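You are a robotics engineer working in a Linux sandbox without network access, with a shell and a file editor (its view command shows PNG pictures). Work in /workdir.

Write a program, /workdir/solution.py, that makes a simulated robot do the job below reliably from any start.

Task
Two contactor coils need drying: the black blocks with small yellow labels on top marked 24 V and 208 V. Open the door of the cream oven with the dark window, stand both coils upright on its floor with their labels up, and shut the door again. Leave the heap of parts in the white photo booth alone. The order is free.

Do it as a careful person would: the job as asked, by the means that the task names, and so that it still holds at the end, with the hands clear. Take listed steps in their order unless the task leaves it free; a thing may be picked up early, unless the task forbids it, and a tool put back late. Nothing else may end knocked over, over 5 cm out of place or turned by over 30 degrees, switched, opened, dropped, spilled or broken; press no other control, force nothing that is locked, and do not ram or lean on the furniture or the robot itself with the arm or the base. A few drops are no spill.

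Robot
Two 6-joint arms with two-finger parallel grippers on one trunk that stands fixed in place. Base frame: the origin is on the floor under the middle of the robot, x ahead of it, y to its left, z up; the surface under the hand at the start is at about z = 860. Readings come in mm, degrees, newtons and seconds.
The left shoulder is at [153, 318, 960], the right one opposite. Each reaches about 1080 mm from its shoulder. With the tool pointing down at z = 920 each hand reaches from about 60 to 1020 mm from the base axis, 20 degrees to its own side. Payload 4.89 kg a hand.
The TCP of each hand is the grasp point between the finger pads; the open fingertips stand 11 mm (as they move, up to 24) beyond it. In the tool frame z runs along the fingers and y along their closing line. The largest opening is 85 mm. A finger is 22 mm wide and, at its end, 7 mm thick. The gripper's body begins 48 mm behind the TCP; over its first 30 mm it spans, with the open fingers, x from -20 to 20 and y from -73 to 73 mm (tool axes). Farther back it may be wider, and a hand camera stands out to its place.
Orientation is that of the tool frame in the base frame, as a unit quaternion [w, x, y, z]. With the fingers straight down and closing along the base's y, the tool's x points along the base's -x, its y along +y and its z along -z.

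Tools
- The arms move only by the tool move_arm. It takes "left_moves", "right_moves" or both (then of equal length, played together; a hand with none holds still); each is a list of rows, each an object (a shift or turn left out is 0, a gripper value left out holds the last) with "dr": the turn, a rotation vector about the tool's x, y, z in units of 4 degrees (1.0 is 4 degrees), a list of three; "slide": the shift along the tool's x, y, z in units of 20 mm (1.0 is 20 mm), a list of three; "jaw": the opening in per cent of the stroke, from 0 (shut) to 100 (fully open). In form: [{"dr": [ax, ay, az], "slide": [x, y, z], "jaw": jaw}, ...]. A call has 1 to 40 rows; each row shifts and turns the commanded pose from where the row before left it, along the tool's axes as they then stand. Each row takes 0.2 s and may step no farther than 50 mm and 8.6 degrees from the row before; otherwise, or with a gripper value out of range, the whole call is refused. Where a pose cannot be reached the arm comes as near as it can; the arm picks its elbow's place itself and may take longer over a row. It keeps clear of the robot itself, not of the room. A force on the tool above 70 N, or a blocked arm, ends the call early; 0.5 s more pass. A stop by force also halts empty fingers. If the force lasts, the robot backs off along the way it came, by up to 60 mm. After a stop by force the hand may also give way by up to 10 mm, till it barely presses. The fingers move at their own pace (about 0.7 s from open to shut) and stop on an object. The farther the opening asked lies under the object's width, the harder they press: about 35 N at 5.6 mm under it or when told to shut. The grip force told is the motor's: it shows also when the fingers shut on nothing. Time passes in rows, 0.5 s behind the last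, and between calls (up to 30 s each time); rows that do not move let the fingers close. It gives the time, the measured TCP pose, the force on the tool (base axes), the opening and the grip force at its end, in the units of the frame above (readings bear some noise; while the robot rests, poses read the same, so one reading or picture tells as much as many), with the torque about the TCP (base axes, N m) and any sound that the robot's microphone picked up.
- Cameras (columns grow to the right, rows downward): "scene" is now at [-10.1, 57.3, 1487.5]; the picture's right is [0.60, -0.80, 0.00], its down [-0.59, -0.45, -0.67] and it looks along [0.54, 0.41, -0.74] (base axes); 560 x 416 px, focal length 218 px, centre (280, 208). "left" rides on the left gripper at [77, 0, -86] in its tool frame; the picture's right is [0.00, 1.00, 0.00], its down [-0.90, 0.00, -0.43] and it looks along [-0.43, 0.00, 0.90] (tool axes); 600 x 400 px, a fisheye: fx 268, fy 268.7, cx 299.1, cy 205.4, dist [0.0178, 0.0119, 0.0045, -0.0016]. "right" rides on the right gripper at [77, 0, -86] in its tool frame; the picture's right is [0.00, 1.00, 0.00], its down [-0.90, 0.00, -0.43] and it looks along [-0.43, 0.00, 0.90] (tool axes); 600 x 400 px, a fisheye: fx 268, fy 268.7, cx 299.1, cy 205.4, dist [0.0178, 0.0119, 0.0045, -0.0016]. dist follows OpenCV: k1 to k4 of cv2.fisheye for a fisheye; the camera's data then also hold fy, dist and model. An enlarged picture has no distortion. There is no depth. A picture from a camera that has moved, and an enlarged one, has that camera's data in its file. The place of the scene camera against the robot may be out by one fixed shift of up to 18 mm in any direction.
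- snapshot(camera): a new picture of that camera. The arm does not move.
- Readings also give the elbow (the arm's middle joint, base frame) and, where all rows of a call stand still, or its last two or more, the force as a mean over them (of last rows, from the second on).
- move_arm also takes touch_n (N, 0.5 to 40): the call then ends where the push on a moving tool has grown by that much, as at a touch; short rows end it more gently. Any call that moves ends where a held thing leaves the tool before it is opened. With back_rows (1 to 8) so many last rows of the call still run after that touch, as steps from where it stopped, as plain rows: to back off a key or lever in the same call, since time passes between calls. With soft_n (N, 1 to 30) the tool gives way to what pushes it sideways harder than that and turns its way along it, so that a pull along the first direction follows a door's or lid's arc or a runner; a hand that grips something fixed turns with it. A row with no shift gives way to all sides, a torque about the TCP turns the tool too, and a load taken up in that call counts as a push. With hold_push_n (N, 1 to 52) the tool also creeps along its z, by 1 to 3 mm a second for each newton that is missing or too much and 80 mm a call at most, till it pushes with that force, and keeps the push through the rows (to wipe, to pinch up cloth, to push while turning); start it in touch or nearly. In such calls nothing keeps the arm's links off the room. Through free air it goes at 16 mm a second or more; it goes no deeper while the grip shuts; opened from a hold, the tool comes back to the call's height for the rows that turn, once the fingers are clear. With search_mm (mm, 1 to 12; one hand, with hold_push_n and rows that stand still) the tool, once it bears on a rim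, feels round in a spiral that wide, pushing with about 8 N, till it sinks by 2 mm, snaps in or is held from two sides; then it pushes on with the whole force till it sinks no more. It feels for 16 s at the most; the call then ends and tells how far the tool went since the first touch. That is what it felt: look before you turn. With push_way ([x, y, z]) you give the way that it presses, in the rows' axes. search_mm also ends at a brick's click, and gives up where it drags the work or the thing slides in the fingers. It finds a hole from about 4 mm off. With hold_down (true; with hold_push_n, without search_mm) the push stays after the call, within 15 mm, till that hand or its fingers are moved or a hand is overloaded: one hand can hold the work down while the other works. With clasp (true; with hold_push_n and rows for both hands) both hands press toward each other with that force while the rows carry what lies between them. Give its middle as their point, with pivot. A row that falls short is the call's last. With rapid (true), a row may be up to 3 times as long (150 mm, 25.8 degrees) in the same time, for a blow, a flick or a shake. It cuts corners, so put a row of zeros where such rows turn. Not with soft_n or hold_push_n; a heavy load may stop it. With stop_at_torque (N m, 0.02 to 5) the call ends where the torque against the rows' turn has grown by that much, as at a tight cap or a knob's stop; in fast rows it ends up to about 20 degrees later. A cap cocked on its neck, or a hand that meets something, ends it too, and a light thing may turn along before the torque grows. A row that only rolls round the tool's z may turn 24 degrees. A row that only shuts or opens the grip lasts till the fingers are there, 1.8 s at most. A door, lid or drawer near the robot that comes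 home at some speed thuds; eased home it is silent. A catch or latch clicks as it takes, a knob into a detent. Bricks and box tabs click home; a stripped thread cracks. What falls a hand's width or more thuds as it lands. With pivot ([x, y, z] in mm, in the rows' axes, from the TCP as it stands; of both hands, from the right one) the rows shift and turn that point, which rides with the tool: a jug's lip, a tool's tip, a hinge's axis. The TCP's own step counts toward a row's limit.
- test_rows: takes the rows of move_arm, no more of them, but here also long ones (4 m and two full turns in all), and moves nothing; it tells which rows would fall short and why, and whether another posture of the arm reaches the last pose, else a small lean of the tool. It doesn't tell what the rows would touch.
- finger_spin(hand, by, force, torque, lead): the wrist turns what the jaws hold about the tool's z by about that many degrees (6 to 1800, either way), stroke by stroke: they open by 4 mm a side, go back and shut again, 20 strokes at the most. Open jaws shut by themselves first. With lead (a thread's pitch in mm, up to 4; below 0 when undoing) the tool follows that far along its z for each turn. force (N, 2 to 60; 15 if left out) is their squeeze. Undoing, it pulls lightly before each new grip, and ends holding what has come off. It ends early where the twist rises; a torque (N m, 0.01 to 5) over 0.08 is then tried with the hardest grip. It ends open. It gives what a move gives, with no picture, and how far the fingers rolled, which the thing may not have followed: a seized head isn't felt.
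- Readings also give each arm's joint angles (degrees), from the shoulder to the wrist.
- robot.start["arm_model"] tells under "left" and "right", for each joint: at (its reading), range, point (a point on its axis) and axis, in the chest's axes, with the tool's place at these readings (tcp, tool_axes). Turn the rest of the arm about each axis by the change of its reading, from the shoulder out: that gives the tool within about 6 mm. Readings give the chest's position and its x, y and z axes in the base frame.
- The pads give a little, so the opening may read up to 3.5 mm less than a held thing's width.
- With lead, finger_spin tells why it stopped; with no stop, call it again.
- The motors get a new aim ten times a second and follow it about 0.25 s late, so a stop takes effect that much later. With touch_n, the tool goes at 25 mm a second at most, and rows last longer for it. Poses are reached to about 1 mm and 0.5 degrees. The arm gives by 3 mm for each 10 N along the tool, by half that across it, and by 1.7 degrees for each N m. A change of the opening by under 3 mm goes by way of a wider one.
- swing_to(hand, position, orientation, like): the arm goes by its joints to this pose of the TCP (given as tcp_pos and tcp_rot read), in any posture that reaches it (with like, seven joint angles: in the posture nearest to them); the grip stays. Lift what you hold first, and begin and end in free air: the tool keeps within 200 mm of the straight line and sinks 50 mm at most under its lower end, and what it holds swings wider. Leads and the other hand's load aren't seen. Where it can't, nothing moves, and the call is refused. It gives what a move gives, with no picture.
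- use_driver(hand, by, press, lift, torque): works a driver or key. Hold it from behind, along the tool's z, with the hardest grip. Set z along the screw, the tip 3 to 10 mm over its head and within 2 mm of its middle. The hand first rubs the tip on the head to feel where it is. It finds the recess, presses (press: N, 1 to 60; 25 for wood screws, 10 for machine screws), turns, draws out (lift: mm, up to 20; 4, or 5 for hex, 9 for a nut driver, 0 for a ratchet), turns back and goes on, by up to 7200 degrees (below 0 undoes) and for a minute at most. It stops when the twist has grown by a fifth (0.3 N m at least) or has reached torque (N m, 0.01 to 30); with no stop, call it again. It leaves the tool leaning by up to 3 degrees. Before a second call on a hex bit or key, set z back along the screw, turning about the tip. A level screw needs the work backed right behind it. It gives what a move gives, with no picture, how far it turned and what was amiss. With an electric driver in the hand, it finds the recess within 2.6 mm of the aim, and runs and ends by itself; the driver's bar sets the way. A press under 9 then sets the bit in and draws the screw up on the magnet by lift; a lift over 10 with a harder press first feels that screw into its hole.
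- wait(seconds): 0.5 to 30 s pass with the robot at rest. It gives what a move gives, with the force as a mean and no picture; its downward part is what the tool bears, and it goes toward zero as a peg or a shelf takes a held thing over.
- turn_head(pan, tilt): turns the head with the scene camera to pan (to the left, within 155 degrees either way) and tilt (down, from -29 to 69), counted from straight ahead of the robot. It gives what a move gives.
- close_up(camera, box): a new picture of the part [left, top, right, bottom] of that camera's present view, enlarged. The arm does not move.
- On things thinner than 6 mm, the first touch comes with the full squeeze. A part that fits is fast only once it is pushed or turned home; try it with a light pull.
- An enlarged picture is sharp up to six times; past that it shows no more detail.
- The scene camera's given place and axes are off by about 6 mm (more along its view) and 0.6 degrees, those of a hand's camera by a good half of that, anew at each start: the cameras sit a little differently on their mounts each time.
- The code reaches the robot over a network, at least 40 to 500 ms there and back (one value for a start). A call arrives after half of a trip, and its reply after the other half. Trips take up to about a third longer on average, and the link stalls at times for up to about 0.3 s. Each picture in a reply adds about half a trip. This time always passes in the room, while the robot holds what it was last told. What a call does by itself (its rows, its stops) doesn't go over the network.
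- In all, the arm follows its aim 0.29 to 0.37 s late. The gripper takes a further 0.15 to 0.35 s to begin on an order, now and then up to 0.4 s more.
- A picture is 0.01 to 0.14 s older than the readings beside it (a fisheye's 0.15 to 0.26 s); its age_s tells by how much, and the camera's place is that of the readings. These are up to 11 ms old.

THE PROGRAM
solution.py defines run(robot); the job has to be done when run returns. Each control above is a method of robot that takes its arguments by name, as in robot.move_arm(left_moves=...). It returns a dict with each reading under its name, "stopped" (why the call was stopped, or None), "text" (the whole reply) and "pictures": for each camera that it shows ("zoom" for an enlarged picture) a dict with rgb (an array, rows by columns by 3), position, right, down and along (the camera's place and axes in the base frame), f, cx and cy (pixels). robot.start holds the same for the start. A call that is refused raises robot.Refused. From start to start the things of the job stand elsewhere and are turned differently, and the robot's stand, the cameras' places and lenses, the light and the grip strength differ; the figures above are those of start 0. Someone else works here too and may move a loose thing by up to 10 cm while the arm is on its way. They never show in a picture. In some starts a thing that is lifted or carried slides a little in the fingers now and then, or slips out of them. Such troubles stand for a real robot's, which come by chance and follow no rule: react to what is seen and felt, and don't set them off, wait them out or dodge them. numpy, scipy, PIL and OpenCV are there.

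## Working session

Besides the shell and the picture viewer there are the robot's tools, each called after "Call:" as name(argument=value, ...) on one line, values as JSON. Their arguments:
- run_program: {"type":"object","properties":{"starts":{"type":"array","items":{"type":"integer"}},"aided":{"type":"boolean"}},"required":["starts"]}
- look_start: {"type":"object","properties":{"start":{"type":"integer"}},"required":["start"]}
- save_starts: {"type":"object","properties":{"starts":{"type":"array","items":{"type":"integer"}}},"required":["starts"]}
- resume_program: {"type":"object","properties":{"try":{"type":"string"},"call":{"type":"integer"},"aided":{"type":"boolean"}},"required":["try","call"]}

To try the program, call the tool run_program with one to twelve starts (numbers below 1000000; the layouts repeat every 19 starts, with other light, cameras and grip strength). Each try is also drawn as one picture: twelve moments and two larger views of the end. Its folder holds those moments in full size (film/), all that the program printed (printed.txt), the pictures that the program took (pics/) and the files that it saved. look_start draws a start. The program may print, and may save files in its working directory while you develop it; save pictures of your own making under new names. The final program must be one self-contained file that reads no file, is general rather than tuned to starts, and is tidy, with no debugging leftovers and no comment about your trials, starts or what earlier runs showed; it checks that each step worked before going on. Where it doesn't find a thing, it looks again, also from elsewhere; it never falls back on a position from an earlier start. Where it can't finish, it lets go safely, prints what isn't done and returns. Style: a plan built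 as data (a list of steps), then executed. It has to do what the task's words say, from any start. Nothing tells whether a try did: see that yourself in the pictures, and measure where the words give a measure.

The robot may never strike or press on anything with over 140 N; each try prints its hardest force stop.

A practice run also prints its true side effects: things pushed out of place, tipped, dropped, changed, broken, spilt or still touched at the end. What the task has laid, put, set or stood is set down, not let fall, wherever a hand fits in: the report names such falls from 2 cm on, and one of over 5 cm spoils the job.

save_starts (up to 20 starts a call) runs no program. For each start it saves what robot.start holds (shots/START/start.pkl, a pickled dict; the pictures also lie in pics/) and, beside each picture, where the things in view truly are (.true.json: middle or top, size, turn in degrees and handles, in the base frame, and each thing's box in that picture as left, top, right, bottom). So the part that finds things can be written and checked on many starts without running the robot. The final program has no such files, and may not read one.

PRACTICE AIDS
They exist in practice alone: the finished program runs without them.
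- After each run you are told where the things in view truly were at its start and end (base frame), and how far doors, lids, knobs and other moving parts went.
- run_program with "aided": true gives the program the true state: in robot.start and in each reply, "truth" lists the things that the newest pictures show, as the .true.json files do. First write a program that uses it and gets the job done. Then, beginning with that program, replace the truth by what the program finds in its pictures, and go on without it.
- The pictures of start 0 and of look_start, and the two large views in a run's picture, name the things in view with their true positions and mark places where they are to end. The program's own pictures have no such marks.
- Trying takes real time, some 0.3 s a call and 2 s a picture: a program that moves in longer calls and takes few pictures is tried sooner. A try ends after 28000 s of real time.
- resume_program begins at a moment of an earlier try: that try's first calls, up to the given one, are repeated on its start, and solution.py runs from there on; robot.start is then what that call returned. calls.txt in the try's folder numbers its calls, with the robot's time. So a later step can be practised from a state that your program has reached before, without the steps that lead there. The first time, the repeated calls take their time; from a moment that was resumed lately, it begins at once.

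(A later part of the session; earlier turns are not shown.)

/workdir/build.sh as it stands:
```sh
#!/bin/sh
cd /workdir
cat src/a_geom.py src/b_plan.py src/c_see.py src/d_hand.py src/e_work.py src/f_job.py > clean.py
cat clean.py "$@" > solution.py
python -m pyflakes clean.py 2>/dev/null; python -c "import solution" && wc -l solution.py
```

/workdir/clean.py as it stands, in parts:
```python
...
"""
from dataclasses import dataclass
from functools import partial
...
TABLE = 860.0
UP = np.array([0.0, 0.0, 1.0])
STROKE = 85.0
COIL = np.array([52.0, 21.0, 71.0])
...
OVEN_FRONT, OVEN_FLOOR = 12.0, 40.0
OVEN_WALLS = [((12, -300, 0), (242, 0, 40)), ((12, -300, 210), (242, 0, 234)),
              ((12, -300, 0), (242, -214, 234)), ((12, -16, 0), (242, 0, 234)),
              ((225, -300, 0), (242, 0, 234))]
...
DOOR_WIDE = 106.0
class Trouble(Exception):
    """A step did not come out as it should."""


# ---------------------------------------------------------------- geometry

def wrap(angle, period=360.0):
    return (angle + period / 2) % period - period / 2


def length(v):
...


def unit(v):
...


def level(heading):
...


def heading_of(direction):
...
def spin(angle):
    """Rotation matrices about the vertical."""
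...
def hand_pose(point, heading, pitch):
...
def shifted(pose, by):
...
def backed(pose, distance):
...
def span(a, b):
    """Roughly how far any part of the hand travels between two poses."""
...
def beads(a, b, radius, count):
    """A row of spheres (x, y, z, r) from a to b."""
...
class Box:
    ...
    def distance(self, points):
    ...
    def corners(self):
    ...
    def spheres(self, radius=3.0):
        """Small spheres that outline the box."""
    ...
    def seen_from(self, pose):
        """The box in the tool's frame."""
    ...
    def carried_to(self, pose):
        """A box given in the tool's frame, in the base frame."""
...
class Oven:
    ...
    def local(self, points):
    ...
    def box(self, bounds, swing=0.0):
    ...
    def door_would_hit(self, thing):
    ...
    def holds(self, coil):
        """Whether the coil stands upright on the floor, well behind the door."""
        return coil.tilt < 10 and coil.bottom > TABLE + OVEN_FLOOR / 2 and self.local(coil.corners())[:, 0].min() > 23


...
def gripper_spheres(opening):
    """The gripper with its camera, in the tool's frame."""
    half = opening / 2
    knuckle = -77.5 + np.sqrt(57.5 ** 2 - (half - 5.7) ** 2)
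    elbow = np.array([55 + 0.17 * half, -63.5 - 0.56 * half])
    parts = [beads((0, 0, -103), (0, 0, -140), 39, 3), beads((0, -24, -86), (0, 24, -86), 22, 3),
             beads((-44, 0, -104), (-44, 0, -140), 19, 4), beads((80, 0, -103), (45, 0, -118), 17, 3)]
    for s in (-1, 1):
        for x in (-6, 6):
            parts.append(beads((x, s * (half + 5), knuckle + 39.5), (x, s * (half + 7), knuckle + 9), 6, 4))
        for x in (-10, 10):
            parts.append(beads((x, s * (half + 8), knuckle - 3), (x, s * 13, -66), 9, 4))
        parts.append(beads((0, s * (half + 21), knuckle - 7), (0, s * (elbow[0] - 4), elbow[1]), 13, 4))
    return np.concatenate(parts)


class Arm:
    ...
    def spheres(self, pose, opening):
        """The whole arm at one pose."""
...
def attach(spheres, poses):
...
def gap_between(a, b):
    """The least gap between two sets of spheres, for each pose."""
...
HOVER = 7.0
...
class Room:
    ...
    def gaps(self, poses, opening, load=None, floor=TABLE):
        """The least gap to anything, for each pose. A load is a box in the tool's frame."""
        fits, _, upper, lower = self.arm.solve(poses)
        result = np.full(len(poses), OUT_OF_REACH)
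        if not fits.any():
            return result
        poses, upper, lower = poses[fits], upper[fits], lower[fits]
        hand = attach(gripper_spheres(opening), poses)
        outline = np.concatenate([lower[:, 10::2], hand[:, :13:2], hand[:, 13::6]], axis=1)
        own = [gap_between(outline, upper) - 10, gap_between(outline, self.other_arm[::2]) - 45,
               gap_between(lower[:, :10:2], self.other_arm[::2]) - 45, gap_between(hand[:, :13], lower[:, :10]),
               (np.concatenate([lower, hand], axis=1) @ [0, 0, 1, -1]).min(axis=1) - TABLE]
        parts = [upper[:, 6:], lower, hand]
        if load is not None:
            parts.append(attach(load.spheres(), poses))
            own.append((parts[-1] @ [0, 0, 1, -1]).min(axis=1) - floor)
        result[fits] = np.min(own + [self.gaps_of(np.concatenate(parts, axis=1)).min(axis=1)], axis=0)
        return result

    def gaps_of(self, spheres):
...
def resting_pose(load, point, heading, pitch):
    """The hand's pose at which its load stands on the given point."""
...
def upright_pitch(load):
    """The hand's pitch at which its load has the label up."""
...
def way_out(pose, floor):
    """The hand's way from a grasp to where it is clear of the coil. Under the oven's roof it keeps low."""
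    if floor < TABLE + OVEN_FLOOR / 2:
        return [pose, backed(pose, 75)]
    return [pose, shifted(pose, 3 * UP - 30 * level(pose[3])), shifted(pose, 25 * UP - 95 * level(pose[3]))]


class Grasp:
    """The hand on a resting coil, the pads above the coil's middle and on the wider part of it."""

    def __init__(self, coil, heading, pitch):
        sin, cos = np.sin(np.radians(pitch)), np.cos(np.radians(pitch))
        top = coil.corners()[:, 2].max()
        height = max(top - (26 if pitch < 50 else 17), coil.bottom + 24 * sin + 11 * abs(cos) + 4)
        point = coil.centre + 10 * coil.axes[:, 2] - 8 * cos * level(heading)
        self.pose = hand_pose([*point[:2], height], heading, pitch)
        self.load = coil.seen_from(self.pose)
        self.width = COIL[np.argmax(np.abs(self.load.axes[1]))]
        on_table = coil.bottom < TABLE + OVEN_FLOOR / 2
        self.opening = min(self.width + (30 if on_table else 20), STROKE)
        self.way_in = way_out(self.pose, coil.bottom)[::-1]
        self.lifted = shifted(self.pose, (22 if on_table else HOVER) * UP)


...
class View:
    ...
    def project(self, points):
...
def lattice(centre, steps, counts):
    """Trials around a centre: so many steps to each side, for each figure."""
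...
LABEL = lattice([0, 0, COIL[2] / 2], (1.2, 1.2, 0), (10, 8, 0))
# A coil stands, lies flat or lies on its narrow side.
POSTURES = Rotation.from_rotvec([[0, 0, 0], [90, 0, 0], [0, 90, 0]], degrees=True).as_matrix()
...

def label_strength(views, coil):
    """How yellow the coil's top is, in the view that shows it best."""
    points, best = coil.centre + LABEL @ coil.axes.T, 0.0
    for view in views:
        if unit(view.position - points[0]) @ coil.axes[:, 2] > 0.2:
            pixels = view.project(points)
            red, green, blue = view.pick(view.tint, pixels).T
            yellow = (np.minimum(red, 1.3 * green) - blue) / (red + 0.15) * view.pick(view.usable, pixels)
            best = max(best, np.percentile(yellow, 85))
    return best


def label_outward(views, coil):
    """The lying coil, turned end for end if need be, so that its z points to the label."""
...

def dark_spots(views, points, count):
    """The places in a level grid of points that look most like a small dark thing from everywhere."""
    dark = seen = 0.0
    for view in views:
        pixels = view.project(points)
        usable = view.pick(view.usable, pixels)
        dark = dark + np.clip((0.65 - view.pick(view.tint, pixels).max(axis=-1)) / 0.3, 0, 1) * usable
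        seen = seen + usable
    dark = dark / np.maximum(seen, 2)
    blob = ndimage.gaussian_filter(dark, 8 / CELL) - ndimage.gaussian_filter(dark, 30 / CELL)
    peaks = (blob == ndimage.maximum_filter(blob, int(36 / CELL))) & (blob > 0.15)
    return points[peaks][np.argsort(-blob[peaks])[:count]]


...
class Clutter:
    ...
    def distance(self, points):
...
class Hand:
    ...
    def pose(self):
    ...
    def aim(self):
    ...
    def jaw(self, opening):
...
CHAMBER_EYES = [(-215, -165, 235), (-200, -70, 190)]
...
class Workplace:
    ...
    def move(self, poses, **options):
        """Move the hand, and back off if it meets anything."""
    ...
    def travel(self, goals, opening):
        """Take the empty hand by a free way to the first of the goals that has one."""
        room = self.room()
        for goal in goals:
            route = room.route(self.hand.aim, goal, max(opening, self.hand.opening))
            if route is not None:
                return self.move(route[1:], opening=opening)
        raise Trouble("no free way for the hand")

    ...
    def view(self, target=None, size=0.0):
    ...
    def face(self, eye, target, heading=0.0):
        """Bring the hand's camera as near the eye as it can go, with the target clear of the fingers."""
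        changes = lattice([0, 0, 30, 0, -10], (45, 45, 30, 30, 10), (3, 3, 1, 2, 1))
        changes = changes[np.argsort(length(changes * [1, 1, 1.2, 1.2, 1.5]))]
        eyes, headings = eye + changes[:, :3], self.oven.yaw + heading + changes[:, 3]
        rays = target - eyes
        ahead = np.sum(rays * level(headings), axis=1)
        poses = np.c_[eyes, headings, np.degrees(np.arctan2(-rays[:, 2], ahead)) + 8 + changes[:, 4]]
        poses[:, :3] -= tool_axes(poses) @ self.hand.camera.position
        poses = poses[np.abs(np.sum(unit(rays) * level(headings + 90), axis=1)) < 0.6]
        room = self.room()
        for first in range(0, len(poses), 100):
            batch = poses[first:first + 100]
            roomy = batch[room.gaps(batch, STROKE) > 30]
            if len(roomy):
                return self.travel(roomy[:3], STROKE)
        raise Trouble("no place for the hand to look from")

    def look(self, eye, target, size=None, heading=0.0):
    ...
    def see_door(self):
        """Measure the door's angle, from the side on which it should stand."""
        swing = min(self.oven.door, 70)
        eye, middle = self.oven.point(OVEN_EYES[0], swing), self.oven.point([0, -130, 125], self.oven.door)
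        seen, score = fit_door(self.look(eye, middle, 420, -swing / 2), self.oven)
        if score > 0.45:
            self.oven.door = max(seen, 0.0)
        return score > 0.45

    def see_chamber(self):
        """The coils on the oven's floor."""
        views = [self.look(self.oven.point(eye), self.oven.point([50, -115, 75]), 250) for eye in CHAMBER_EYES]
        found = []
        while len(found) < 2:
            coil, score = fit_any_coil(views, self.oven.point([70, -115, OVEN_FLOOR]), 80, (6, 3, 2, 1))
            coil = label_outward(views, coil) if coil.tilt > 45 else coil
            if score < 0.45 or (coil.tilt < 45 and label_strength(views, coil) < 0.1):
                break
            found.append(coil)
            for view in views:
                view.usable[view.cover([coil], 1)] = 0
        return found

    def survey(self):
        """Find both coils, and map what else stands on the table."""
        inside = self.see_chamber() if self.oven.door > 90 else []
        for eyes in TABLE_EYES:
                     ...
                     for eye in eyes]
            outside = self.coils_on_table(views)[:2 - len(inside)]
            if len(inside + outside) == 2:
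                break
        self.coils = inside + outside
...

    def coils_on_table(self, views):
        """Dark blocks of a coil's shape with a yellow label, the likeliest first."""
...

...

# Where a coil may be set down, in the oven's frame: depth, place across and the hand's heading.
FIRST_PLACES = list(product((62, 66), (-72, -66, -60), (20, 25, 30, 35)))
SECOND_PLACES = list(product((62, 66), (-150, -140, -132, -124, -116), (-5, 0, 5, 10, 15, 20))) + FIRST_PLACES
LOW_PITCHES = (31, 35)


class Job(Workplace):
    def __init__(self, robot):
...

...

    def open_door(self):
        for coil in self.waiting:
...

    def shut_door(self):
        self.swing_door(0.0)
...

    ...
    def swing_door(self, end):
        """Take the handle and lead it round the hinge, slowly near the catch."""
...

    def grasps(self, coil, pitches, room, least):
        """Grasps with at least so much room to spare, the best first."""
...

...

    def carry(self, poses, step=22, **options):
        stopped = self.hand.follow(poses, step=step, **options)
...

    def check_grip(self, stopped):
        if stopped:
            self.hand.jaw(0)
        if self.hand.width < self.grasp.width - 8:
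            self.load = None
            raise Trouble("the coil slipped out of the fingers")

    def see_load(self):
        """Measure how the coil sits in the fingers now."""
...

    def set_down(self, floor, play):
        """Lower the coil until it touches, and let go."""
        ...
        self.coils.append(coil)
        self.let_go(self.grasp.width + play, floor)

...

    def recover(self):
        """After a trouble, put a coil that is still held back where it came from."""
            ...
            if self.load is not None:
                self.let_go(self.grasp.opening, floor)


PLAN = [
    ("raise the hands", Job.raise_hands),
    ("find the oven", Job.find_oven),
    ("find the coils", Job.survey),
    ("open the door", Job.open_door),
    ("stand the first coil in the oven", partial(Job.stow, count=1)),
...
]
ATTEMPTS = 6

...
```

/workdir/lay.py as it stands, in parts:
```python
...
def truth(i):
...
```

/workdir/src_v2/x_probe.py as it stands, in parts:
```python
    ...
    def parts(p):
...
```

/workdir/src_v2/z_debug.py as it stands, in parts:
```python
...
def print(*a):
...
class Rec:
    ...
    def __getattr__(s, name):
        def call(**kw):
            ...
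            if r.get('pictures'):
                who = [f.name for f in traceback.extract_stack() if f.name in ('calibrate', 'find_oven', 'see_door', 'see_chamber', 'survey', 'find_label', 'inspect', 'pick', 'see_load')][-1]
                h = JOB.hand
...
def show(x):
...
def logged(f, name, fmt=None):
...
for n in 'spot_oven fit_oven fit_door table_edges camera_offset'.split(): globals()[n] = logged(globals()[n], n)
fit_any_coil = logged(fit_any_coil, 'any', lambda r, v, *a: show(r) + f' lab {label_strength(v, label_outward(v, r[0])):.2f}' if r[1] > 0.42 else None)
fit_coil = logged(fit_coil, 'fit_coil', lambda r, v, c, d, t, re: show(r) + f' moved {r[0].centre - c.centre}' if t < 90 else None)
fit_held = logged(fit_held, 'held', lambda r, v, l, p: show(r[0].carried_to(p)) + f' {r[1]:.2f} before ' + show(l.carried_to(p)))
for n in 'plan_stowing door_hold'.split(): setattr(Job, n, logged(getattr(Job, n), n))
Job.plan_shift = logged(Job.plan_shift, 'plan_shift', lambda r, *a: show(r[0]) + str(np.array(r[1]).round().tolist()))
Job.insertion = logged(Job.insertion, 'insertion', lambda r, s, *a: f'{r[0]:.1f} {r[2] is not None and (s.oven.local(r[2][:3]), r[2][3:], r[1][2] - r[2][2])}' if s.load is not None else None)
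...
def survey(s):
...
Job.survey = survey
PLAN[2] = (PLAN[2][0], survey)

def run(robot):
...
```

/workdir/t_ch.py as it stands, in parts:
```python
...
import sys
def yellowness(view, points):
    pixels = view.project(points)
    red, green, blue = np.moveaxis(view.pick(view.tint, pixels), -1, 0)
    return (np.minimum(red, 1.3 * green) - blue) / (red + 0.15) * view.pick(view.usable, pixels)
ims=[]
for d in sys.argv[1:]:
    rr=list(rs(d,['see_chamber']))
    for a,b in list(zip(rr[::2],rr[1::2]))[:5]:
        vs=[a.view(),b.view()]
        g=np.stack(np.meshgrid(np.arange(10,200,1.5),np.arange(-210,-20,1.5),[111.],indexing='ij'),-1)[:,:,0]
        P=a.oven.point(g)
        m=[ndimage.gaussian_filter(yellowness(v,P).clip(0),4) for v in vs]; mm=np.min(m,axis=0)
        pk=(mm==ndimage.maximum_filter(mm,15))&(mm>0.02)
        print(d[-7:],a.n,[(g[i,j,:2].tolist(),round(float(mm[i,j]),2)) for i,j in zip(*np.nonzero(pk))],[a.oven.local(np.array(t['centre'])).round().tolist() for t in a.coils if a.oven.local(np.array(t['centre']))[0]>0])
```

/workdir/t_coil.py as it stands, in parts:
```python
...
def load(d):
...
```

```bash
cd /workdir && python - <<'EOF'
def sub(path, old, new):
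    s=open(path).read(); assert s.count(old)==1,(path,old[:60],s.count(old)); open(path,'w').write(s.replace(old,new))
def between(path, a, b, new):
    s=open(path).read(); i=s.index(a); j=s.index(b,i) if b else len(s); open(path,'w').write(s[:i]+new+s[j:])
A,B,C,D,E,F=['src/'+n+'.py' for n in 'a_geom b_plan c_see d_hand e_work f_job'.split()]
sub(A,'''    parts = [beads((0, 0, -103), (0, 0, -140), 39, 3), beads((0, -24, -86), (0, 24, -86), 22, 3),
             beads((-44, 0, -104), (-44, 0, -140), 19, 4), beads((80, 0, -103), (45, 0, -118), 17, 3)]
    for s in (-1, 1):
''','''    parts = [beads((0, 0, -103), (0, 0, -140), 40, 3), beads((0, -24, -86), (0, 24, -86), 22, 3),
             beads((80, 0, -103), (45, 0, -118), 17, 3)]
    for s in (-1, 1):
        parts.append(beads((-52, s * 10, -88), (-52, s * 10, -116), 6, 3))
''')
sub(A,'[:, 0].min() > 23','[:, 0].min() > 20')
sub(B,'''        outline = np.concatenate([lower[:, 10::2], hand[:, :13:2], hand[:, 13::6]], axis=1)
        own = [gap_between(outline, upper) - 10, gap_between(outline, self.other_arm[::2]) - 45,
               gap_between(lower[:, :10:2], self.other_arm[::2]) - 45, gap_between(hand[:, :13], lower[:, :10]),
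''','''        forearm, outline = lower[:, :10], np.concatenate([lower[:, 10::2], hand[:, ::3]], axis=1)
        own = [gap_between(outline, upper) - 10, gap_between(outline, self.other_arm[::2]) - 35,
               gap_between(forearm[:, 1::2], self.other_arm[::2]) - 25, gap_between(hand[:, ::3], forearm),
''')
sub(B,'return [pose, backed(pose, 75)]','return [pose, backed(pose, 100)]')
between(B,'class Grasp:',None,'''class Grasp:
    """The hand on a resting coil. A slanted hand takes it by its near half, so as not to go deep into the oven."""

    def __init__(self, coil, heading, pitch):
        sin, cos = np.sin(np.radians(pitch)), np.cos(np.radians(pitch))
        top = coil.corners()[:, 2].max()
        height = max(top - (32 if pitch < 50 else 17), coil.bottom + 24 * sin + 11 * abs(cos) + 4)
        point = coil.centre + 10 * coil.axes[:, 2] - 20 * cos * level(heading)
        self.pose = hand_pose([*point[:2], height], heading, pitch)
        self.load = coil.seen_from(self.pose)
        self.width = COIL[np.argmax(np.abs(self.load.axes[1]))]
        on_table = coil.bottom < TABLE + OVEN_FLOOR / 2
        self.opening = min(self.width + (30 if on_table else 20), STROKE)
        self.way_in = way_out(self.pose, coil.bottom)[::-1]
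        self.lifted = shifted(self.pose, (22 if on_table else HOVER) * UP)
''')
between(C,'def label_strength(','def dark_spots(','''def yellowness(view, points):
    pixels = view.project(points)
    red, green, blue = np.moveaxis(view.pick(view.tint, pixels), -1, 0)
    return (np.minimum(red, 1.3 * green) - blue) / (red + 0.15) * view.pick(view.usable, pixels)


def label_strength(views, coil):
    """How yellow the coil's top is, in the view that shows it best."""
    points = coil.centre + LABEL @ coil.axes.T
    facing = [view for view in views if unit(view.position - points[0]) @ coil.axes[:, 2] > 0.2]
    return max((np.percentile(yellowness(view, points), 85) for view in facing), default=0.0)


def window_strength(views, coil):
    """How much brighter the window in the coil's foot is than the same place in its head."""
    def brightest(view, points):
        return np.percentile(view.pick(view.tint, view.project(coil.centre + points @ coil.axes.T)).mean(axis=-1), 80)

    facing = [view for view in views if abs(unit(view.position - coil.centre) @ coil.axes[:, 1]) > 0.85]
    return max((brightest(view, WINDOW) - brightest(view, -WINDOW) for view in facing), default=0.0)


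def likeness(views, coil):
    """How clearly the views show a label at the block's head or a window in its foot."""
    return max(label_strength(views, coil), window_strength(views, coil) / 2)


def labels_at(views, points):
    """The places in a level grid of points at which all views show a yellow label, the clearest first."""
    yellow = np.min([ndimage.gaussian_filter(yellowness(view, points).clip(0), 3) for view in views], axis=0)
    peaks = (yellow == ndimage.maximum_filter(yellow, 21)) & (yellow > 0.11)
    return points[peaks][np.argsort(-yellow[peaks])]


''')
sub(C,'''# A coil stands, lies flat''','''WINDOW = lattice([0, 0, -19.5], (1.5, 0, 1.5), (7, 0, 4))
# A coil stands, lies flat''')
between(E,'    def see_chamber(self):','    def survey(self):','''    def see_chamber(self):
        """The coils that stand on the oven's floor, known by their labels."""
        views = [self.look(self.oven.point(eye), self.oven.point([50, -115, 75]), 250) for eye in CHAMBER_EYES]
        tops = lattice([105, -115, OVEN_FLOOR + COIL[2]], (2, 2, 0), (45, 45, 0)).reshape(91, 91, 3)
        guesses = [Box(top - COIL[2] / 2 * UP, np.eye(3), COIL / 2) for top in labels_at(views, self.oven.point(tops))]
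        return [fit_coil(views, guess, 0, 90, (3, 2, 1))[0] for guess in guesses[:2]]

''')
between(E,'    def coils_on_table(self, views):',None,'''    def coils_on_table(self, views, count):
        """So many dark blocks of a coil's shape and marks, if there are as many, the likeliest first."""
        body, found = self.oven.box(OVEN_WALLS[0]), []
        spots = [spot for spot in dark_spots(views, self.oven.point(self.grid + 12 * UP), 14) if body.distance(spot) > 5]
        fits = [fit_any_coil(views, np.append(spot[:2], TABLE), 15, (5, 3, 2)) for spot in spots]
        for coil, score in sorted(fits, key=lambda fit: -fit[1]):
            if len(found) < count and score > 0.5 and all(other.distance(coil.centre) > 8 for other in found):
                coil, marks = self.find_head(coil) if coil.tilt > 45 else (coil, label_strength(views, coil))
                if marks > 0.12:
                    found.append(coil)
        return found

    def find_head(self, coil):
        """Look at a lying block from above and from both ends. Returns it with its z to the label, and its likeness."""
        views, axis = [], coil.axes[:, 2]
        for eye in (250 * UP, 190 * (UP + axis), 190 * (UP - axis)):
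            with suppress(NoWay):
                views.append(self.look(coil.centre + eye, coil.centre, 170, wrap(heading_of(axis) - self.oven.yaw, 180)))
        if not views:
            return coil, 0.0
        fits = [fit_coil(views, Box(coil.centre, coil.axes * [end, 1, end], coil.half), 6, 6, (2, 1))[0] for end in (1, -1)]
        return max(((fit, likeness(views, fit)) for fit in fits), key=lambda pair: pair[1])

    def recheck(self, coil):
        """Update the coil's place from a near view, which has to show it about where it was."""
        seen, score = fit_coil([self.view(coil.centre, 150)], coil, 10, 0, (2, 1.2, 0.8))
        if score < (0.6 if coil.bottom < TABLE + OVEN_FLOOR / 2 else 0.3) or length(seen.centre - coil.centre) > 12:
            raise Trouble("the coil is no longer where it was")
        coil.centre = seen.centre
''')
sub(E,'self.coils_on_table(views)[:2 - len(inside)]','self.coils_on_table(views, 2 - len(inside))')
sub(E,'raise Trouble("no free way for the hand")','raise NoWay("no free way for the hand")')
sub(E,'raise Trouble("no place for the hand to look from")','raise NoWay("no place for the hand to look from")')
sub(E,'''        if score > 0.45:
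            self.oven.door = max(seen, 0.0)
        return score > 0.45
''','''        clear = score > (0.28 if seen > 90 and abs(seen - self.oven.door) < 8 else 0.45)
        if clear:
            self.oven.door = max(seen, 0.0)
        return clear
''')
sub(A,'''    """A step did not come out as it should."""
''','''    """A step did not come out as it should."""


class NoWay(Trouble):
    """There is no room for a move, and the hand has stayed where it was."""
''')
sub(A,'from dataclasses import dataclass','from contextlib import suppress\nfrom dataclasses import dataclass')

between(F,'# Where a coil may be set down','class Job(','''# Where a coil may be set down, in the oven's frame: depth, place across and the hand's heading.
FIRST_PLACES = list(product((54, 58), (-84, -76, -68, -60), (0, 10, 20, 25, 30, 35)))
SECOND_PLACES = list(product((54, 58), (-160, -150, -140, -130, -120), (-8, 0, 8, 16, 24))) + FIRST_PLACES
LOW_PITCHES = (45, 40, 35)


''')
between(F,'    def open_door(self):','    def shut_door(self):','''    def clear_doorway(self):
        self.survey()
        for coil in self.waiting:
            if self.oven.door_would_hit(coil):
                self.shift([coil], lambda placed, room: not self.oven.door_would_hit(placed))

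    def open_door(self):
        self.swing_door(DOOR_WIDE)
        self.see_door()
        if self.oven.door < DOOR_WIDE - 8:
            raise Trouble("the door is not wide open")

''')
between(F,'    def grasps(self','    def carry(self','''    def grasps(self, coil, pitches, room):
        """The grasps for which there is room, each with its gap, the best first."""
        found = []
        across = heading_of(coil.axes[:, 0 if abs(coil.axes[2, 1]) > 0.9 else 1])
        for heading, pitch in product(across + np.arange(-450, 451, 180), pitches):
            if abs(heading) < 240:
                grasp = Grasp(coil, heading, pitch)
                gap = min(room.gap(grasp.way_in, grasp.opening), room.gap([grasp.pose, grasp.lifted], grasp.width))
                if gap >= 1:
                    found.append((gap, grasp))
        return sorted(found, key=lambda f: span(self.hand.aim, f[1].pose) / 500 - min(f[0], 12))

    def insertion(self, load, pitch, room):
        """The freest way into the chamber: its gap, the pose before it, and the pose with the coil on the floor."""
        ways, bonus = [], []
        for (depth, across, heading), rise in product(SECOND_PLACES if self.stowed else FIRST_PLACES, (1, 25)):
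            heading += self.oven.yaw
            rest = resting_pose(load, self.oven.point([depth, across, OVEN_FLOOR]), heading, pitch)
            hover = shifted(rest, HOVER * UP)
            ways.append([*np.linspace(shifted(hover, rise * UP - 95 * level(heading)), hover, 5), rest])
            bonus.append(depth / 2 - rise / 6)
        ways = np.array(ways)
        poses = ways.reshape(-1, 5)
        raised = room.gaps_of(attach(load.spheres(), shifted(poses, 20 * UP))).min(axis=1)
        gaps = np.minimum(room.gaps(poses, COIL[1] + 16), raised).reshape(len(ways), -1).min(axis=1)
        gaps = np.minimum(gaps, room.gaps_of(attach(load.spheres(), ways[:, 0])).min(axis=1))
        best = np.argmax(np.minimum(gaps, 10 + gaps / 10) + bonus)
        return gaps[best], ways[best, 0], ways[best, -1]

    def plan_stowing(self, coil, room):
        """A slanted grasp and a low route from it to the chamber's mouth, or None."""
        if coil.tilt > 10:
            return None
        plans, least = [], 6 if coil.bottom < TABLE + OVEN_FLOOR / 2 else 1
        for gap, grasp in self.grasps(coil, LOW_PITCHES, room):
            if gap >= least:
                inner_gap, entry, _ = self.insertion(grasp.load, grasp.pose[4], room)
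                plans.append((min(gap, inner_gap, 10) - abs(grasp.pose[3] - entry[3]) / 100, grasp, entry))
        for merit, grasp, entry in sorted(plans, key=lambda plan: -plan[0]):
            route = room.route(grasp.lifted, entry, grasp.width, grasp.load) if merit > 1 else None
            if route is not None and max(pose[2] for pose in route) < entry[2] + 25:
                return grasp, route
        return None

    def plan_shift(self, coil, wanted):
        """A grasp and a route to a spot before the oven at which the upright coil is as wanted, or None."""
        room = self.room(without=coil)
        pitches = (90, 70, 110, 55) if coil.tilt < 45 else (45, 55, 125, 135)
        grasps = [grasp for _, grasp in self.grasps(coil, pitches, room) if 30 < upright_pitch(grasp.load) < 150]
        for x, y, turn in product((-110, -150, -200, -260, -320), (-130, -90, -170, -220), (20, 0, 45, -25, 75)):
            point, yaw = self.oven.point([x, y, 0]), self.oven.yaw + turn
            placed = Box(point + COIL[2] / 2 * UP, spin(yaw), COIL / 2)
            if not grasps or room.gaps_of(placed.spheres()).min() < 30:
                continue
            options = []
            for grasp in grasps[:4]:
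                headings = yaw + (90 if grasp.width > COIL[1] else 0) + np.arange(-360, 361, 180)
                for heading in sorted(headings, key=lambda h: abs(h - grasp.pose[3]))[:2]:
                    rest = resting_pose(grasp.load, point, heading, upright_pitch(grasp.load))
                    if room.gap(way_out(rest, TABLE), grasp.opening) > 8:
                        options.append((grasp, shifted(rest, 22 * UP)))
            if options and wanted(placed, room):
                for grasp, above in options:
                    route = room.route(grasp.lifted, above, grasp.width, grasp.load)
                    if route is not None:
                        return grasp, route
        return None

    # ---- handling a coil

    def pick(self, coil, grasp):
        """Take the coil, unless a last look shows that it is no longer there."""
        self.travel(grasp.way_in[:1], grasp.opening)
        self.recheck(coil)
        grasp = Grasp(coil, *grasp.pose[3:])
        self.move(grasp.way_in, step=5, eased=False, touch_n=8)
        self.hand.jaw(0)
        if abs(self.hand.width + 1 - grasp.width) > 6:
            self.let_go(grasp.opening)
            raise Trouble("the fingers missed the coil")
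        self.coils = [other for other in self.coils if other is not coil]
        self.grasp, self.load, self.picked_at = grasp, grasp.load, len(self.hand.trail) - 1
        self.carry([grasp.lifted], step=10)

''')
between(F,'    def check_grip(self','    def see_load(self','''    def check_grip(self, stopped):
        if "left the tool" in (stopped or "") or self.hand.width < self.grasp.width - 8:
            self.let_go(self.grasp.width + 18)
            raise Trouble("the coil slipped out of the fingers")

''')
between(F,'        self.let_go(self.grasp.width + play, floor)','    def recover(self','''        self.let_go(self.grasp.width + play)

    def let_go(self, opening):
        self.load = None
        self.hand.jaw(opening)
        x, _, z = self.oven.local(self.hand.aim[:3])
        self.move(way_out(self.hand.aim, TABLE + OVEN_FLOOR * (x > 0 and z < 150))[1:], step=14)

    def shift(self, coils, wanted):
        """Stand one of the coils upright on the table before the oven."""
        for coil in coils:
            plan = self.plan_shift(coil, wanted)
            if plan is not None:
                break
        else:
            raise Trouble("no way to move a coil to a better place")
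        grasp, route = plan
        self.pick(coil, grasp)
        self.carry(route[1:])
        self.see_load()
        if self.load.carried_to(self.hand.pose).tilt > 10:
            self.carry([hand_pose(self.hand.aim[:3], self.hand.aim[3], upright_pitch(self.load))])
        self.set_down(TABLE, 30)

    def stow(self, count):
        """See to it that so many coils stand in the oven."""
        self.survey()
        if len(self.stowed) >= count:
            return
        waiting = sorted(self.waiting, key=lambda coil: -self.oven.local(coil.centre)[0])
        if not self.put_in(waiting):
            self.shift(waiting, self.plan_stowing)
            if not self.put_in(self.coils[-1:]):
                raise Trouble("no way to carry a coil into the oven")
        self.coils = self.see_chamber() + self.waiting
        if len(self.stowed) < count:
            raise Trouble("the coil does not stand in the oven")

    def put_in(self, coils):
        """Carry one of the coils into the oven. False if there is no way for any."""
        for coil in coils:
            plan = self.plan_stowing(coil, self.room(without=coil))
            if plan is not None:
                break
        else:
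            return False
        grasp, route = plan
        self.pick(coil, grasp)
        self.carry(route[1:])
        self.see_load()
        gap, entry, rest = self.insertion(self.load, grasp.pose[4], self.room())
        if gap < -1 or self.load.carried_to(self.hand.pose).tilt > 16:
            raise Trouble("the coil has slid too far in the fingers")
        self.carry([entry], step=12)
        self.carry([shifted(rest, HOVER * UP)], step=5, eased=False, touch_n=8)
        self.set_down(TABLE + OVEN_FLOOR, 18)
        return True

''')
sub(F,'self.let_go(self.grasp.opening, floor)','self.let_go(self.grasp.opening)')
sub(F,'("find the coils", Job.survey),','''("find the coils and clear the door's way", Job.clear_doorway),''')
sub(F,'ATTEMPTS = 6','ATTEMPTS = 10')

Z='src/z_debug.py'
sub(Z,"'find_label', 'inspect', 'pick'","'find_head', 'pick'")
sub(Z,"f' lab {label_strength(v, label_outward(v, r[0])):.2f}'","f' lab {label_strength(v, r[0]):.2f}'")
sub(Z,"if t < 90 else None)","if t < 90 or d == 0 else None)")
sub(Z,"for n in 'plan_stowing door_hold'.split()","for n in 'find_head door_hold see_chamber'.split()")
sub(Z,"Job.plan_shift = logged(Job.plan_shift, 'plan_shift', lambda r, *a: show(r[0]) + str(np.array(r[1]).round().tolist()))","""for n in ('plan_shift', 'plan_stowing'): setattr(Job, n, logged(getattr(Job, n), n, lambda r, s, c, *a: show(c) + ' -> ' + (str([np.r_[s.oven.local(p[:3]), p[3:]].round().astype(int).tolist() for p in r[1]]) if r else 'None') + f' cpu {time.process_time():.0f}'))""")
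sub(Z,"PLAN[2] = (PLAN[2][0], survey)\n","")
EOF
./build.sh src/z_debug.py
cat > t_plan.py <<'EOF'
from lay import *
import sys,time
st=pickle.load(open('shots/0/start.pkl','rb'))
class Fake:
    start=st
def job_for(i):
    ov,coils,obs=truth(i); ov.door=106.5
    j=Job(Fake()); j.oven=ov; j.coils=coils
    j.hand,j.idle=sorted(j.hands,key=lambda h:length(h.arm.base-ov.point([0,-115,0])))
    other=j.idle.arm.spheres(hand_pose([370,-330*j.idle.arm.side,1230],0,90),85)
    j.idle.spheres=lambda: other
    j.hand.trail=[hand_pose(ov.point([-100,-170,300]),0,80)]
    extra=[Box(b.centre,b.axes,b.half+5) for b in obs.values()]+[ov.box(((-60,-670,0),(90,-510,120)))]
    def room(without=None,door=True):
        r=Job.room(j,without,door); r.boxes=r.boxes+extra; return r
    j.room=room; j.extra=extra
    return j
fmt=lambda j,route:str([np.r_[j.oven.local(p[:3]),p[3:]].round().astype(int).tolist() for p in route])
def simulate(j,verbose=True):
    out=[]
    for k in range(len(j.waiting)):
        waiting=sorted(j.waiting,key=lambda c:-j.oven.local(c.centre)[0]); plan=None
        for c in waiting:
            plan=j.plan_stowing(c,j.room(without=c))
            if plan: break
        if not plan:
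            for c in waiting:
                got=[]
                def wanted(p,room):
                    r=j.plan_stowing(p,room); got[:]=[p,r]; return r
                sh=j.plan_shift(c,wanted)
                if sh: break
            else: return out+['FAIL']
            if j.room().route(j.hand.aim,sh[0].way_in[0],85) is None: return out+['FAIL-approach']
            out.append('shift '+(fmt(j,sh[1]) if verbose else f'h{max(p[2] for p in sh[1])-sh[0].pose[2]:.0f}'))
            j.coils=[x for x in j.coils if x is not c]+[got[0]]; c=got[0]; plan=got[1]
        g,route=plan
        if j.room().route(j.hand.aim,g.way_in[0],85) is None: return out+['FAIL-approach']
        j.coils=[x for x in j.coils if x is not c]
        gap,e,rest=j.insertion(g.load,g.pose[4],j.room())
        out.append(f'stow gap {gap:.0f} '+(fmt(j,route+[rest]) if verbose else f'p{g.pose[4]:.0f}'))
        j.coils.append(g.load.carried_to(rest))
    return out
if __name__=='__main__':
    for i in map(int,sys.argv[1:]):
        t=time.time(); j=job_for(i); print(i,j.hand.name,*simulate(j),f'{time.time()-t:.0f}s',sep='\n    ',flush=True)
EOF
(python t_plan.py 0 1 2 3 4 5 6 7 8 9 > p1.txt &  python t_plan.py 10 11 12 13 14 15 16 17 18 > p2.txt; wait); cat p1.txt p2.txt | grep -v "^    left\|^    right"
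```

```text
1411 solution.py
0
    stow gap 11 [[-334, -189, 61, 75, 40], [-292, -134, 84, 94, 40], [-196, -152, 75, 46, 40], [-42, -139, 87, 30, 40], [41, -92, 79, 30, 40]]
    stow gap 4 [[-444, -99, 61, 99, 40], [-304, -71, 76, 50, 40], [-51, -155, 87, 8, 40], [43, -142, 79, 8, 40]]
    11s
1
    shift [[-186, -280, 76, 43, 90], [-110, -130, 76, 45, 90]]
    stow gap 11 [[-121, -141, 61, 45, 40], [-42, -139, 87, 30, 40], [41, -92, 79, 30, 40]]
    shift [[-404, -150, 76, 50, 90], [-110, -130, 76, 20, 90]]
    stow gap 6 [[-125, -136, 61, 20, 35], [-52, -156, 87, 8, 35], [42, -142, 79, 8, 35]]
    4s
2
    stow gap 3 [[-258, -284, 61, -119, 45], [-45, -130, 87, 25, 45], [41, -90, 79, 25, 45]]
    stow gap 7 [[-356, -72, 61, 140, 40], [-266, -104, 84, 123, 40], [-214, -104, 75, 67, 40], [-55, -155, 87, 8, 40], [39, -142, 79, 8, 40]]
    4s
3
    stow gap 9 [[-297, -99, 61, 151, 40], [-255, -152, 83, 120, 40], [-42, -131, 87, 25, 40], [44, -90, 79, 25, 40]]
    shift [[-176, -471, 76, -82, 90], [-169, -455, 93, -104, 90], [-170, -377, 92, -127, 90], [-110, -130, 76, -160, 90]]
    stow gap 7 [[-125, -136, 61, 20, 35], [-52, -156, 87, 8, 35], [42, -142, 79, 8, 35]]
    3s
4
    shift [[-412, -195, 76, -19, 90], [-110, -130, 76, 20, 90]]
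    stow gap 11 [[-124, -135, 61, 20, 40], [-42, -139, 87, 30, 40], [41, -92, 79, 30, 40]]
    stow gap 4 [[-475, -147, 61, 89, 40], [-270, -140, 75, 42, 40], [-51, -155, 87, 8, 40], [43, -142, 79, 8, 40]]
    9s
5
    stow gap 13 [[-402, -94, 61, 85, 35], [-382, -70, 65, 74, 35], [-358, -153, 65, 60, 35], [-38, -140, 87, 30, 35], [44, -92, 79, 30, 35]]
    stow gap 5 [[-306, -68, 61, 14, 35], [-52, -156, 87, 8, 35], [42, -142, 79, 8, 35]]
    3s
6
    stow gap 11 [[-237, -200, 61, -76, 40], [-42, -131, 87, 25, 40], [44, -90, 79, 25, 40]]
    stow gap 7 [[-322, -18, 61, 78, 35], [-52, -156, 87, 8, 35], [42, -142, 79, 8, 35]]
    3s
7
    stow gap 16 [[-122, -290, 61, -24, 40], [-113, -247, 84, -12, 40], [-51, -103, 87, 10, 40], [43, -87, 79, 10, 40]]
    stow gap 9 [[-279, -57, 61, 78, 35], [-96, -127, 81, 9, 35], [-57, -150, 87, 0, 35], [38, -150, 79, 0, 35]]
    3s
8
    stow gap 3 [[-324, -243, 61, -15, 45], [-258, -103, 87, 17, 45], [-45, -130, 87, 25, 45], [41, -90, 79, 25, 45]]
    stow gap 7 [[-229, -222, 61, -51, 40], [-55, -155, 87, 8, 40], [39, -142, 79, 8, 40]]
    3s
9
    shift [[-269, -157, 76, -48, 90], [-110, -130, 76, 20, 90]]
    stow gap 11 [[-124, -135, 61, 20, 40], [-42, -139, 87, 30, 40], [41, -92, 79, 30, 40]]
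    shift [[-472, -94, 76, -12, 90], [-110, -130, 76, 20, 90]]
    stow gap 6 [[-125, -136, 61, 20, 35], [-52, -156, 87, 8, 35], [42, -142, 79, 8, 35]]
    4s
10
    shift [[-363, -304, 76, -28, 90], [-110, -130, 76, 20, 90]]
    stow gap 16 [[-124, -135, 61, 20, 40], [-51, -103, 87, 10, 40], [43, -87, 79, 10, 40]]
    shift [[-367, -110, 76, 29, 90], [-110, -130, 76, 20, 90]]
    stow gap 9 [[-125, -136, 61, 20, 35], [-102, -132, 75, 4, 35], [-57, -150, 87, 0, 35], [38, -150, 79, 0, 35]]
    3s
11
    stow gap 16 [[-296, -116, 61, 124, 40], [-182, -98, 75, 60, 40], [-51, -103, 87, 10, 40], [43, -87, 79, 10, 40]]
    shift [[-352, -30, 76, 30, 90], [-110, -130, 76, 20, 90]]
    stow gap 9 [[-125, -136, 61, 20, 35], [-102, -132, 75, 4, 35], [-57, -150, 87, 0, 35], [38, -150, 79, 0, 35]]
    3s
12
    stow gap 11 [[-355, -119, 61, -86, 40], [-42, -123, 87, 25, 40], [44, -82, 79, 25, 40]]
    stow gap 8 [[-345, -283, 61, -91, 35], [-151, -119, 86, -24, 35], [-53, -150, 87, 0, 35], [42, -150, 79, 0, 35]]
    3s
13
    stow gap 15 [[-238, -287, 61, -22, 35], [-43, -131, 87, 25, 35], [43, -91, 79, 25, 35]]
    stow gap 6 [[-485, -299, 61, -8, 40], [-52, -150, 87, 0, 40], [43, -150, 79, 0, 40]]
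    2s
14
    stow gap 14 [[-147, -226, 61, 15, 40], [-98, -224, 69, 22, 40], [-46, -122, 87, 20, 40], [44, -89, 79, 20, 40]]
    shift [[-250, -195, 76, 83, 90], [-110, -130, 76, 20, 90]]
    stow gap 8 [[-124, -135, 61, 20, 40], [-56, -150, 87, 0, 40], [39, -150, 79, 0, 40]]
    2s
15
    stow gap 16 [[-331, -36, 61, 65, 40], [-51, -103, 87, 10, 40], [43, -87, 79, 10, 40]]
    stow gap 9 [[-338, -231, 61, -140, 35], [-321, -204, 75, -137, 35], [-327, -231, 92, -81, 35], [-57, -150, 87, 0, 35], [38, -150, 79, 0, 35]]
    5s
16
    stow gap 15 [[-265, -202, 61, 51, 35], [-170, -178, 78, 42, 35], [-43, -131, 87, 25, 35], [43, -91, 79, 25, 35]]
    stow gap 7 [[-394, -225, 61, -99, 35], [-52, -156, 87, 8, 35], [42, -142, 79, 8, 35]]
    3s
17
    stow gap 16 [[-283, -18, 61, -51, 40], [-169, -80, 82, -24, 40], [-51, -103, 87, 10, 40], [43, -87, 79, 10, 40]]
    shift [[-413, -214, 76, -6, 90], [-110, -130, 76, 0, 90]]
    stow gap 9 [[-126, -130, 61, 0, 35], [-57, -150, 87, 0, 35], [38, -150, 79, 0, 35]]
    3s
18
    stow gap 11 [[-233, -201, 61, 60, 40], [-42, -131, 87, 25, 40], [44, -90, 79, 25, 40]]
    stow gap 7 [[-384, -152, 61, -56, 35], [-52, -156, 87, 8, 35], [42, -142, 79, 8, 35]]
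    2s
```

```bash
cd /workdir && cat > t_ins.py <<'EOF'
from t_plan import *
import t_plan,lay
for i in (0,2,6,14,12,11,17):
  j=job_for(i); j.coils=[]
  for across in (-84,-76,-70,-64,-58):
    out=[]
    for pitch in (45,40,35):
        c=Box(np.array([0,0,TABLE+35.5]),np.eye(3),COIL/2); load=Grasp(c,0,pitch).load
        lay.FIRST_PLACES[:]=list(product((54,58),(across,),(0,10,20,25,30,35,40)))
        j.coils=[]; g,e,r=j.insertion(load,pitch,j.room()); j.coils=[load.carried_to(r)]
        g2,e2,r2=j.insertion(load,pitch,j.room())
        out.append(f'p{pitch}: {g:4.0f} h{r[3]:3.0f} | {g2:3.0f} ({j.oven.local(load.carried_to(r2).centre)[1]:.0f},{r2[3]:2.0f})')
    print(i,across,'   '.join(out))
EOF
python t_ins.py
```

```text
0 -84 p45:   -1 h 30 |  -1 (-140, 8)   p40:   11 h 30 |   4 (-140, 8)   p35:   13 h 30 |   5 (-140, 8)
0 -76 p45:   -1 h 35 |   1 (-130,16)   p40:    8 h 35 |   4 (-140, 8)   p35:   13 h 30 |   9 (-140, 8)
0 -70 p45:   -1 h 35 |   1 (-130,16)   p40:    8 h 35 |   4 (-140, 8)   p35:   10 h 35 |   9 (-140, 8)
0 -64 p45:   -1 h 40 |   2 (-120,16)   p40:    5 h 35 |   5 (-120,16)   p35:   10 h 35 |   9 (-140, 8)
0 -58 p45:   -1 h 40 |   2 (-120,16)   p40:    4 h 40 |   9 (-120,16)   p35:   10 h 35 |  11 (-120,16)
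2 -84 p45:    3 h 25 |   6 (-140, 8)   p40:   10 h 25 |   5 (-140, 8)   p35:   15 h 25 |   7 (-140, 8)
2 -76 p45:   -1 h 30 |   6 (-140, 8)   p40:   11 h 30 |   5 (-140, 8)   p35:   13 h 30 |   9 (-140, 8)
2 -70 p45:   -1 h 30 |   6 (-140, 8)   p40:   11 h 30 |   5 (-140, 8)   p35:   13 h 30 |   9 (-130, 8)
2 -64 p45:   -1 h 35 |   4 (-120,16)   p40:    8 h 35 |   6 (-120,16)   p35:   13 h 30 |   9 (-130, 8)
2 -58 p45:   -1 h 35 |   7 (-120,16)   p40:    8 h 35 |  11 (-120,16)   p35:   10 h 35 |  11 (-120,16)
6 -84 p45:    3 h 25 |   6 (-140, 8)   p40:   11 h 25 |   5 (-140, 8)   p35:   15 h 25 |   7 (-140, 8)
6 -76 p45:   -1 h 30 |   6 (-140, 8)   p40:   11 h 30 |   5 (-140, 8)   p35:   13 h 30 |   9 (-140, 8)
6 -70 p45:   -1 h 30 |   6 (-140, 8)   p40:   11 h 30 |   6 (-130, 8)   p35:   13 h 30 |   9 (-130, 8)
6 -64 p45:   -1 h 35 |   4 (-120,16)   p40:    8 h 35 |   6 (-120,16)   p35:   13 h 30 |  10 (-130, 8)
6 -58 p45:   -1 h 35 |   7 (-120,16)   p40:    8 h 35 |  11 (-120,16)   p35:   10 h 35 |  11 (-120,16)
14 -84 p45:    6 h 20 |   5 (-140, 8)   p40:   14 h 20 |   8 (-150, 0)   p35:   18 h 20 |   7 (-150, 0)
14 -76 p45:    2 h 20 |   7 (-150, 0)   p40:   11 h 25 |   7 (-150, 0)   p35:   15 h 25 |  11 (-140, 0)
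14 -70 p45:    3 h 25 |   8 (-130, 8)   p40:   11 h 25 |  10 (-130, 8)   p35:   15 h 25 |  11 (-130, 8)
14 -64 p45:    3 h 25 |  10 (-130, 8)   p40:   10 h 25 |  13 (-130, 8)   p35:   15 h 25 |  15 (-130, 8)
14 -58 p45:   -1 h 30 |  10 (-130, 8)   p40:   11 h 30 |  13 (-130, 8)   p35:   13 h 30 |  15 (-130, 8)
12 -84 p45:    3 h 25 |   6 (-140, 8)   p40:   11 h 25 |   6 (-150, 0)   p35:   12 h 20 |   7 (-150, 0)
12 -76 p45:    3 h 25 |   5 (-150, 0)   p40:   11 h 25 |   7 (-150, 0)   p35:   13 h 25 |   8 (-150, 0)
12 -70 p45:   -1 h 30 |   9 (-130, 8)   p40:    6 h 25 |  10 (-130, 8)   p35:   12 h 25 |  11 (-130, 8)
12 -64 p45:   -1 h 30 |  10 (-130, 8)   p40:    6 h 30 |  13 (-130, 8)   p35:    8 h 25 |  15 (-130, 8)
12 -58 p45:   -1 h 30 |  10 (-130, 8)   p40:    7 h 30 |  13 (-130, 8)   p35:   10 h 30 |  15 (-130, 8)
11 -84 p45:    8 h  0 |   7 (-150, 0)   p40:   16 h 10 |   8 (-150, 0)   p35:   13 h 10 |   9 (-150, 0)
11 -76 p45:   10 h 10 |   7 (-150, 0)   p40:   14 h 20 |   7 (-130, 8)   p35:   15 h 10 |   8 (-150, 0)
11 -70 p45:    6 h 10 |  10 (-150,-8)   p40:   14 h 20 |  10 (-130, 8)   p35:    9 h 10 |  10 (-150,-8)
11 -64 p45:    6 h 20 |  10 (-150,-8)   p40:   11 h 20 |  12 (-150,-8)   p35:    3 h 10 |  14 (-150,-8)
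11 -58 p45:    2 h 20 |  11 (-140, 0)   p40:    9 h 25 |  15 (-140, 0)   p35:    5 h 20 |  14 (-150,-8)
17 -84 p45:    8 h  0 |   7 (-150, 0)   p40:   16 h 10 |   8 (-150, 0)   p35:   10 h 10 |   9 (-150, 0)
17 -76 p45:   10 h 10 |   7 (-150, 0)   p40:   14 h 20 |   7 (-130, 8)   p35:   11 h 10 |   8 (-150, 0)
17 -70 p45:    6 h 10 |  10 (-150,-8)   p40:   14 h 20 |  10 (-130, 8)   p35:   11 h 20 |  13 (-140, 0)
17 -64 p45:    6 h 20 |  10 (-150,-8)   p40:   11 h 20 |  12 (-150,-8)   p35:   10 h 20 |  13 (-140, 0)
17 -58 p45:    2 h 20 |  11 (-140, 0)   p40:    9 h 25 |  15 (-140, 0)   p35:    9 h 25 |  17 (-140, 0)
```

```bash
cd /workdir && cat > ed.py <<'EOF'
def sub(path, old, new):
    s=open(path).read(); assert s.count(old)==1,(path,old[:60],s.count(old)); open(path,'w').write(s.replace(old,new))
def between(path, a, b, new):
    s=open(path).read(); i=s.index(a); j=s.index(b,i) if b else len(s); open(path,'w').write(s[:i]+new+s[j:])
A,B,C,D,E,F,Z=['src/'+n+'.py' for n in 'a_geom b_plan c_see d_hand e_work f_job z_debug'.split()]
EOF
python - <<'EOF'
from ed import *
between(F,'FIRST_PLACES = ','class Job(','''FIRST_PLACES = list(product((54, 58), (-66, -60), (10, 15, 20, 25, 30, 35)))
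SECOND_PLACES = list(product((54, 58), (-158, -150, -142, -134, -126, -118), (-8, 0, 5, 10, 16))) + FIRST_PLACES
LOW_PITCHES = (44, 40, 36)


''')
sub(F,'''                plans.append((min(gap, inner_gap, 10) - abs(grasp.pose[3] - entry[3]) / 100, grasp, entry))
        for merit, grasp, entry in sorted(plans, key=lambda plan: -plan[0]):
            route = room.route(grasp.lifted, entry, grasp.width, grasp.load) if merit > 1 else None
''','''                if inner_gap >= 3:
                    plans.append((min(gap, inner_gap, 10) - abs(grasp.pose[3] - entry[3]) / 50, grasp, entry))
        for _, grasp, entry in sorted(plans, key=lambda plan: -plan[0]):
            route = room.route(grasp.lifted, entry, grasp.width, grasp.load)
''')
EOF
./build.sh src/z_debug.py
```

```text
1412 solution.py
```

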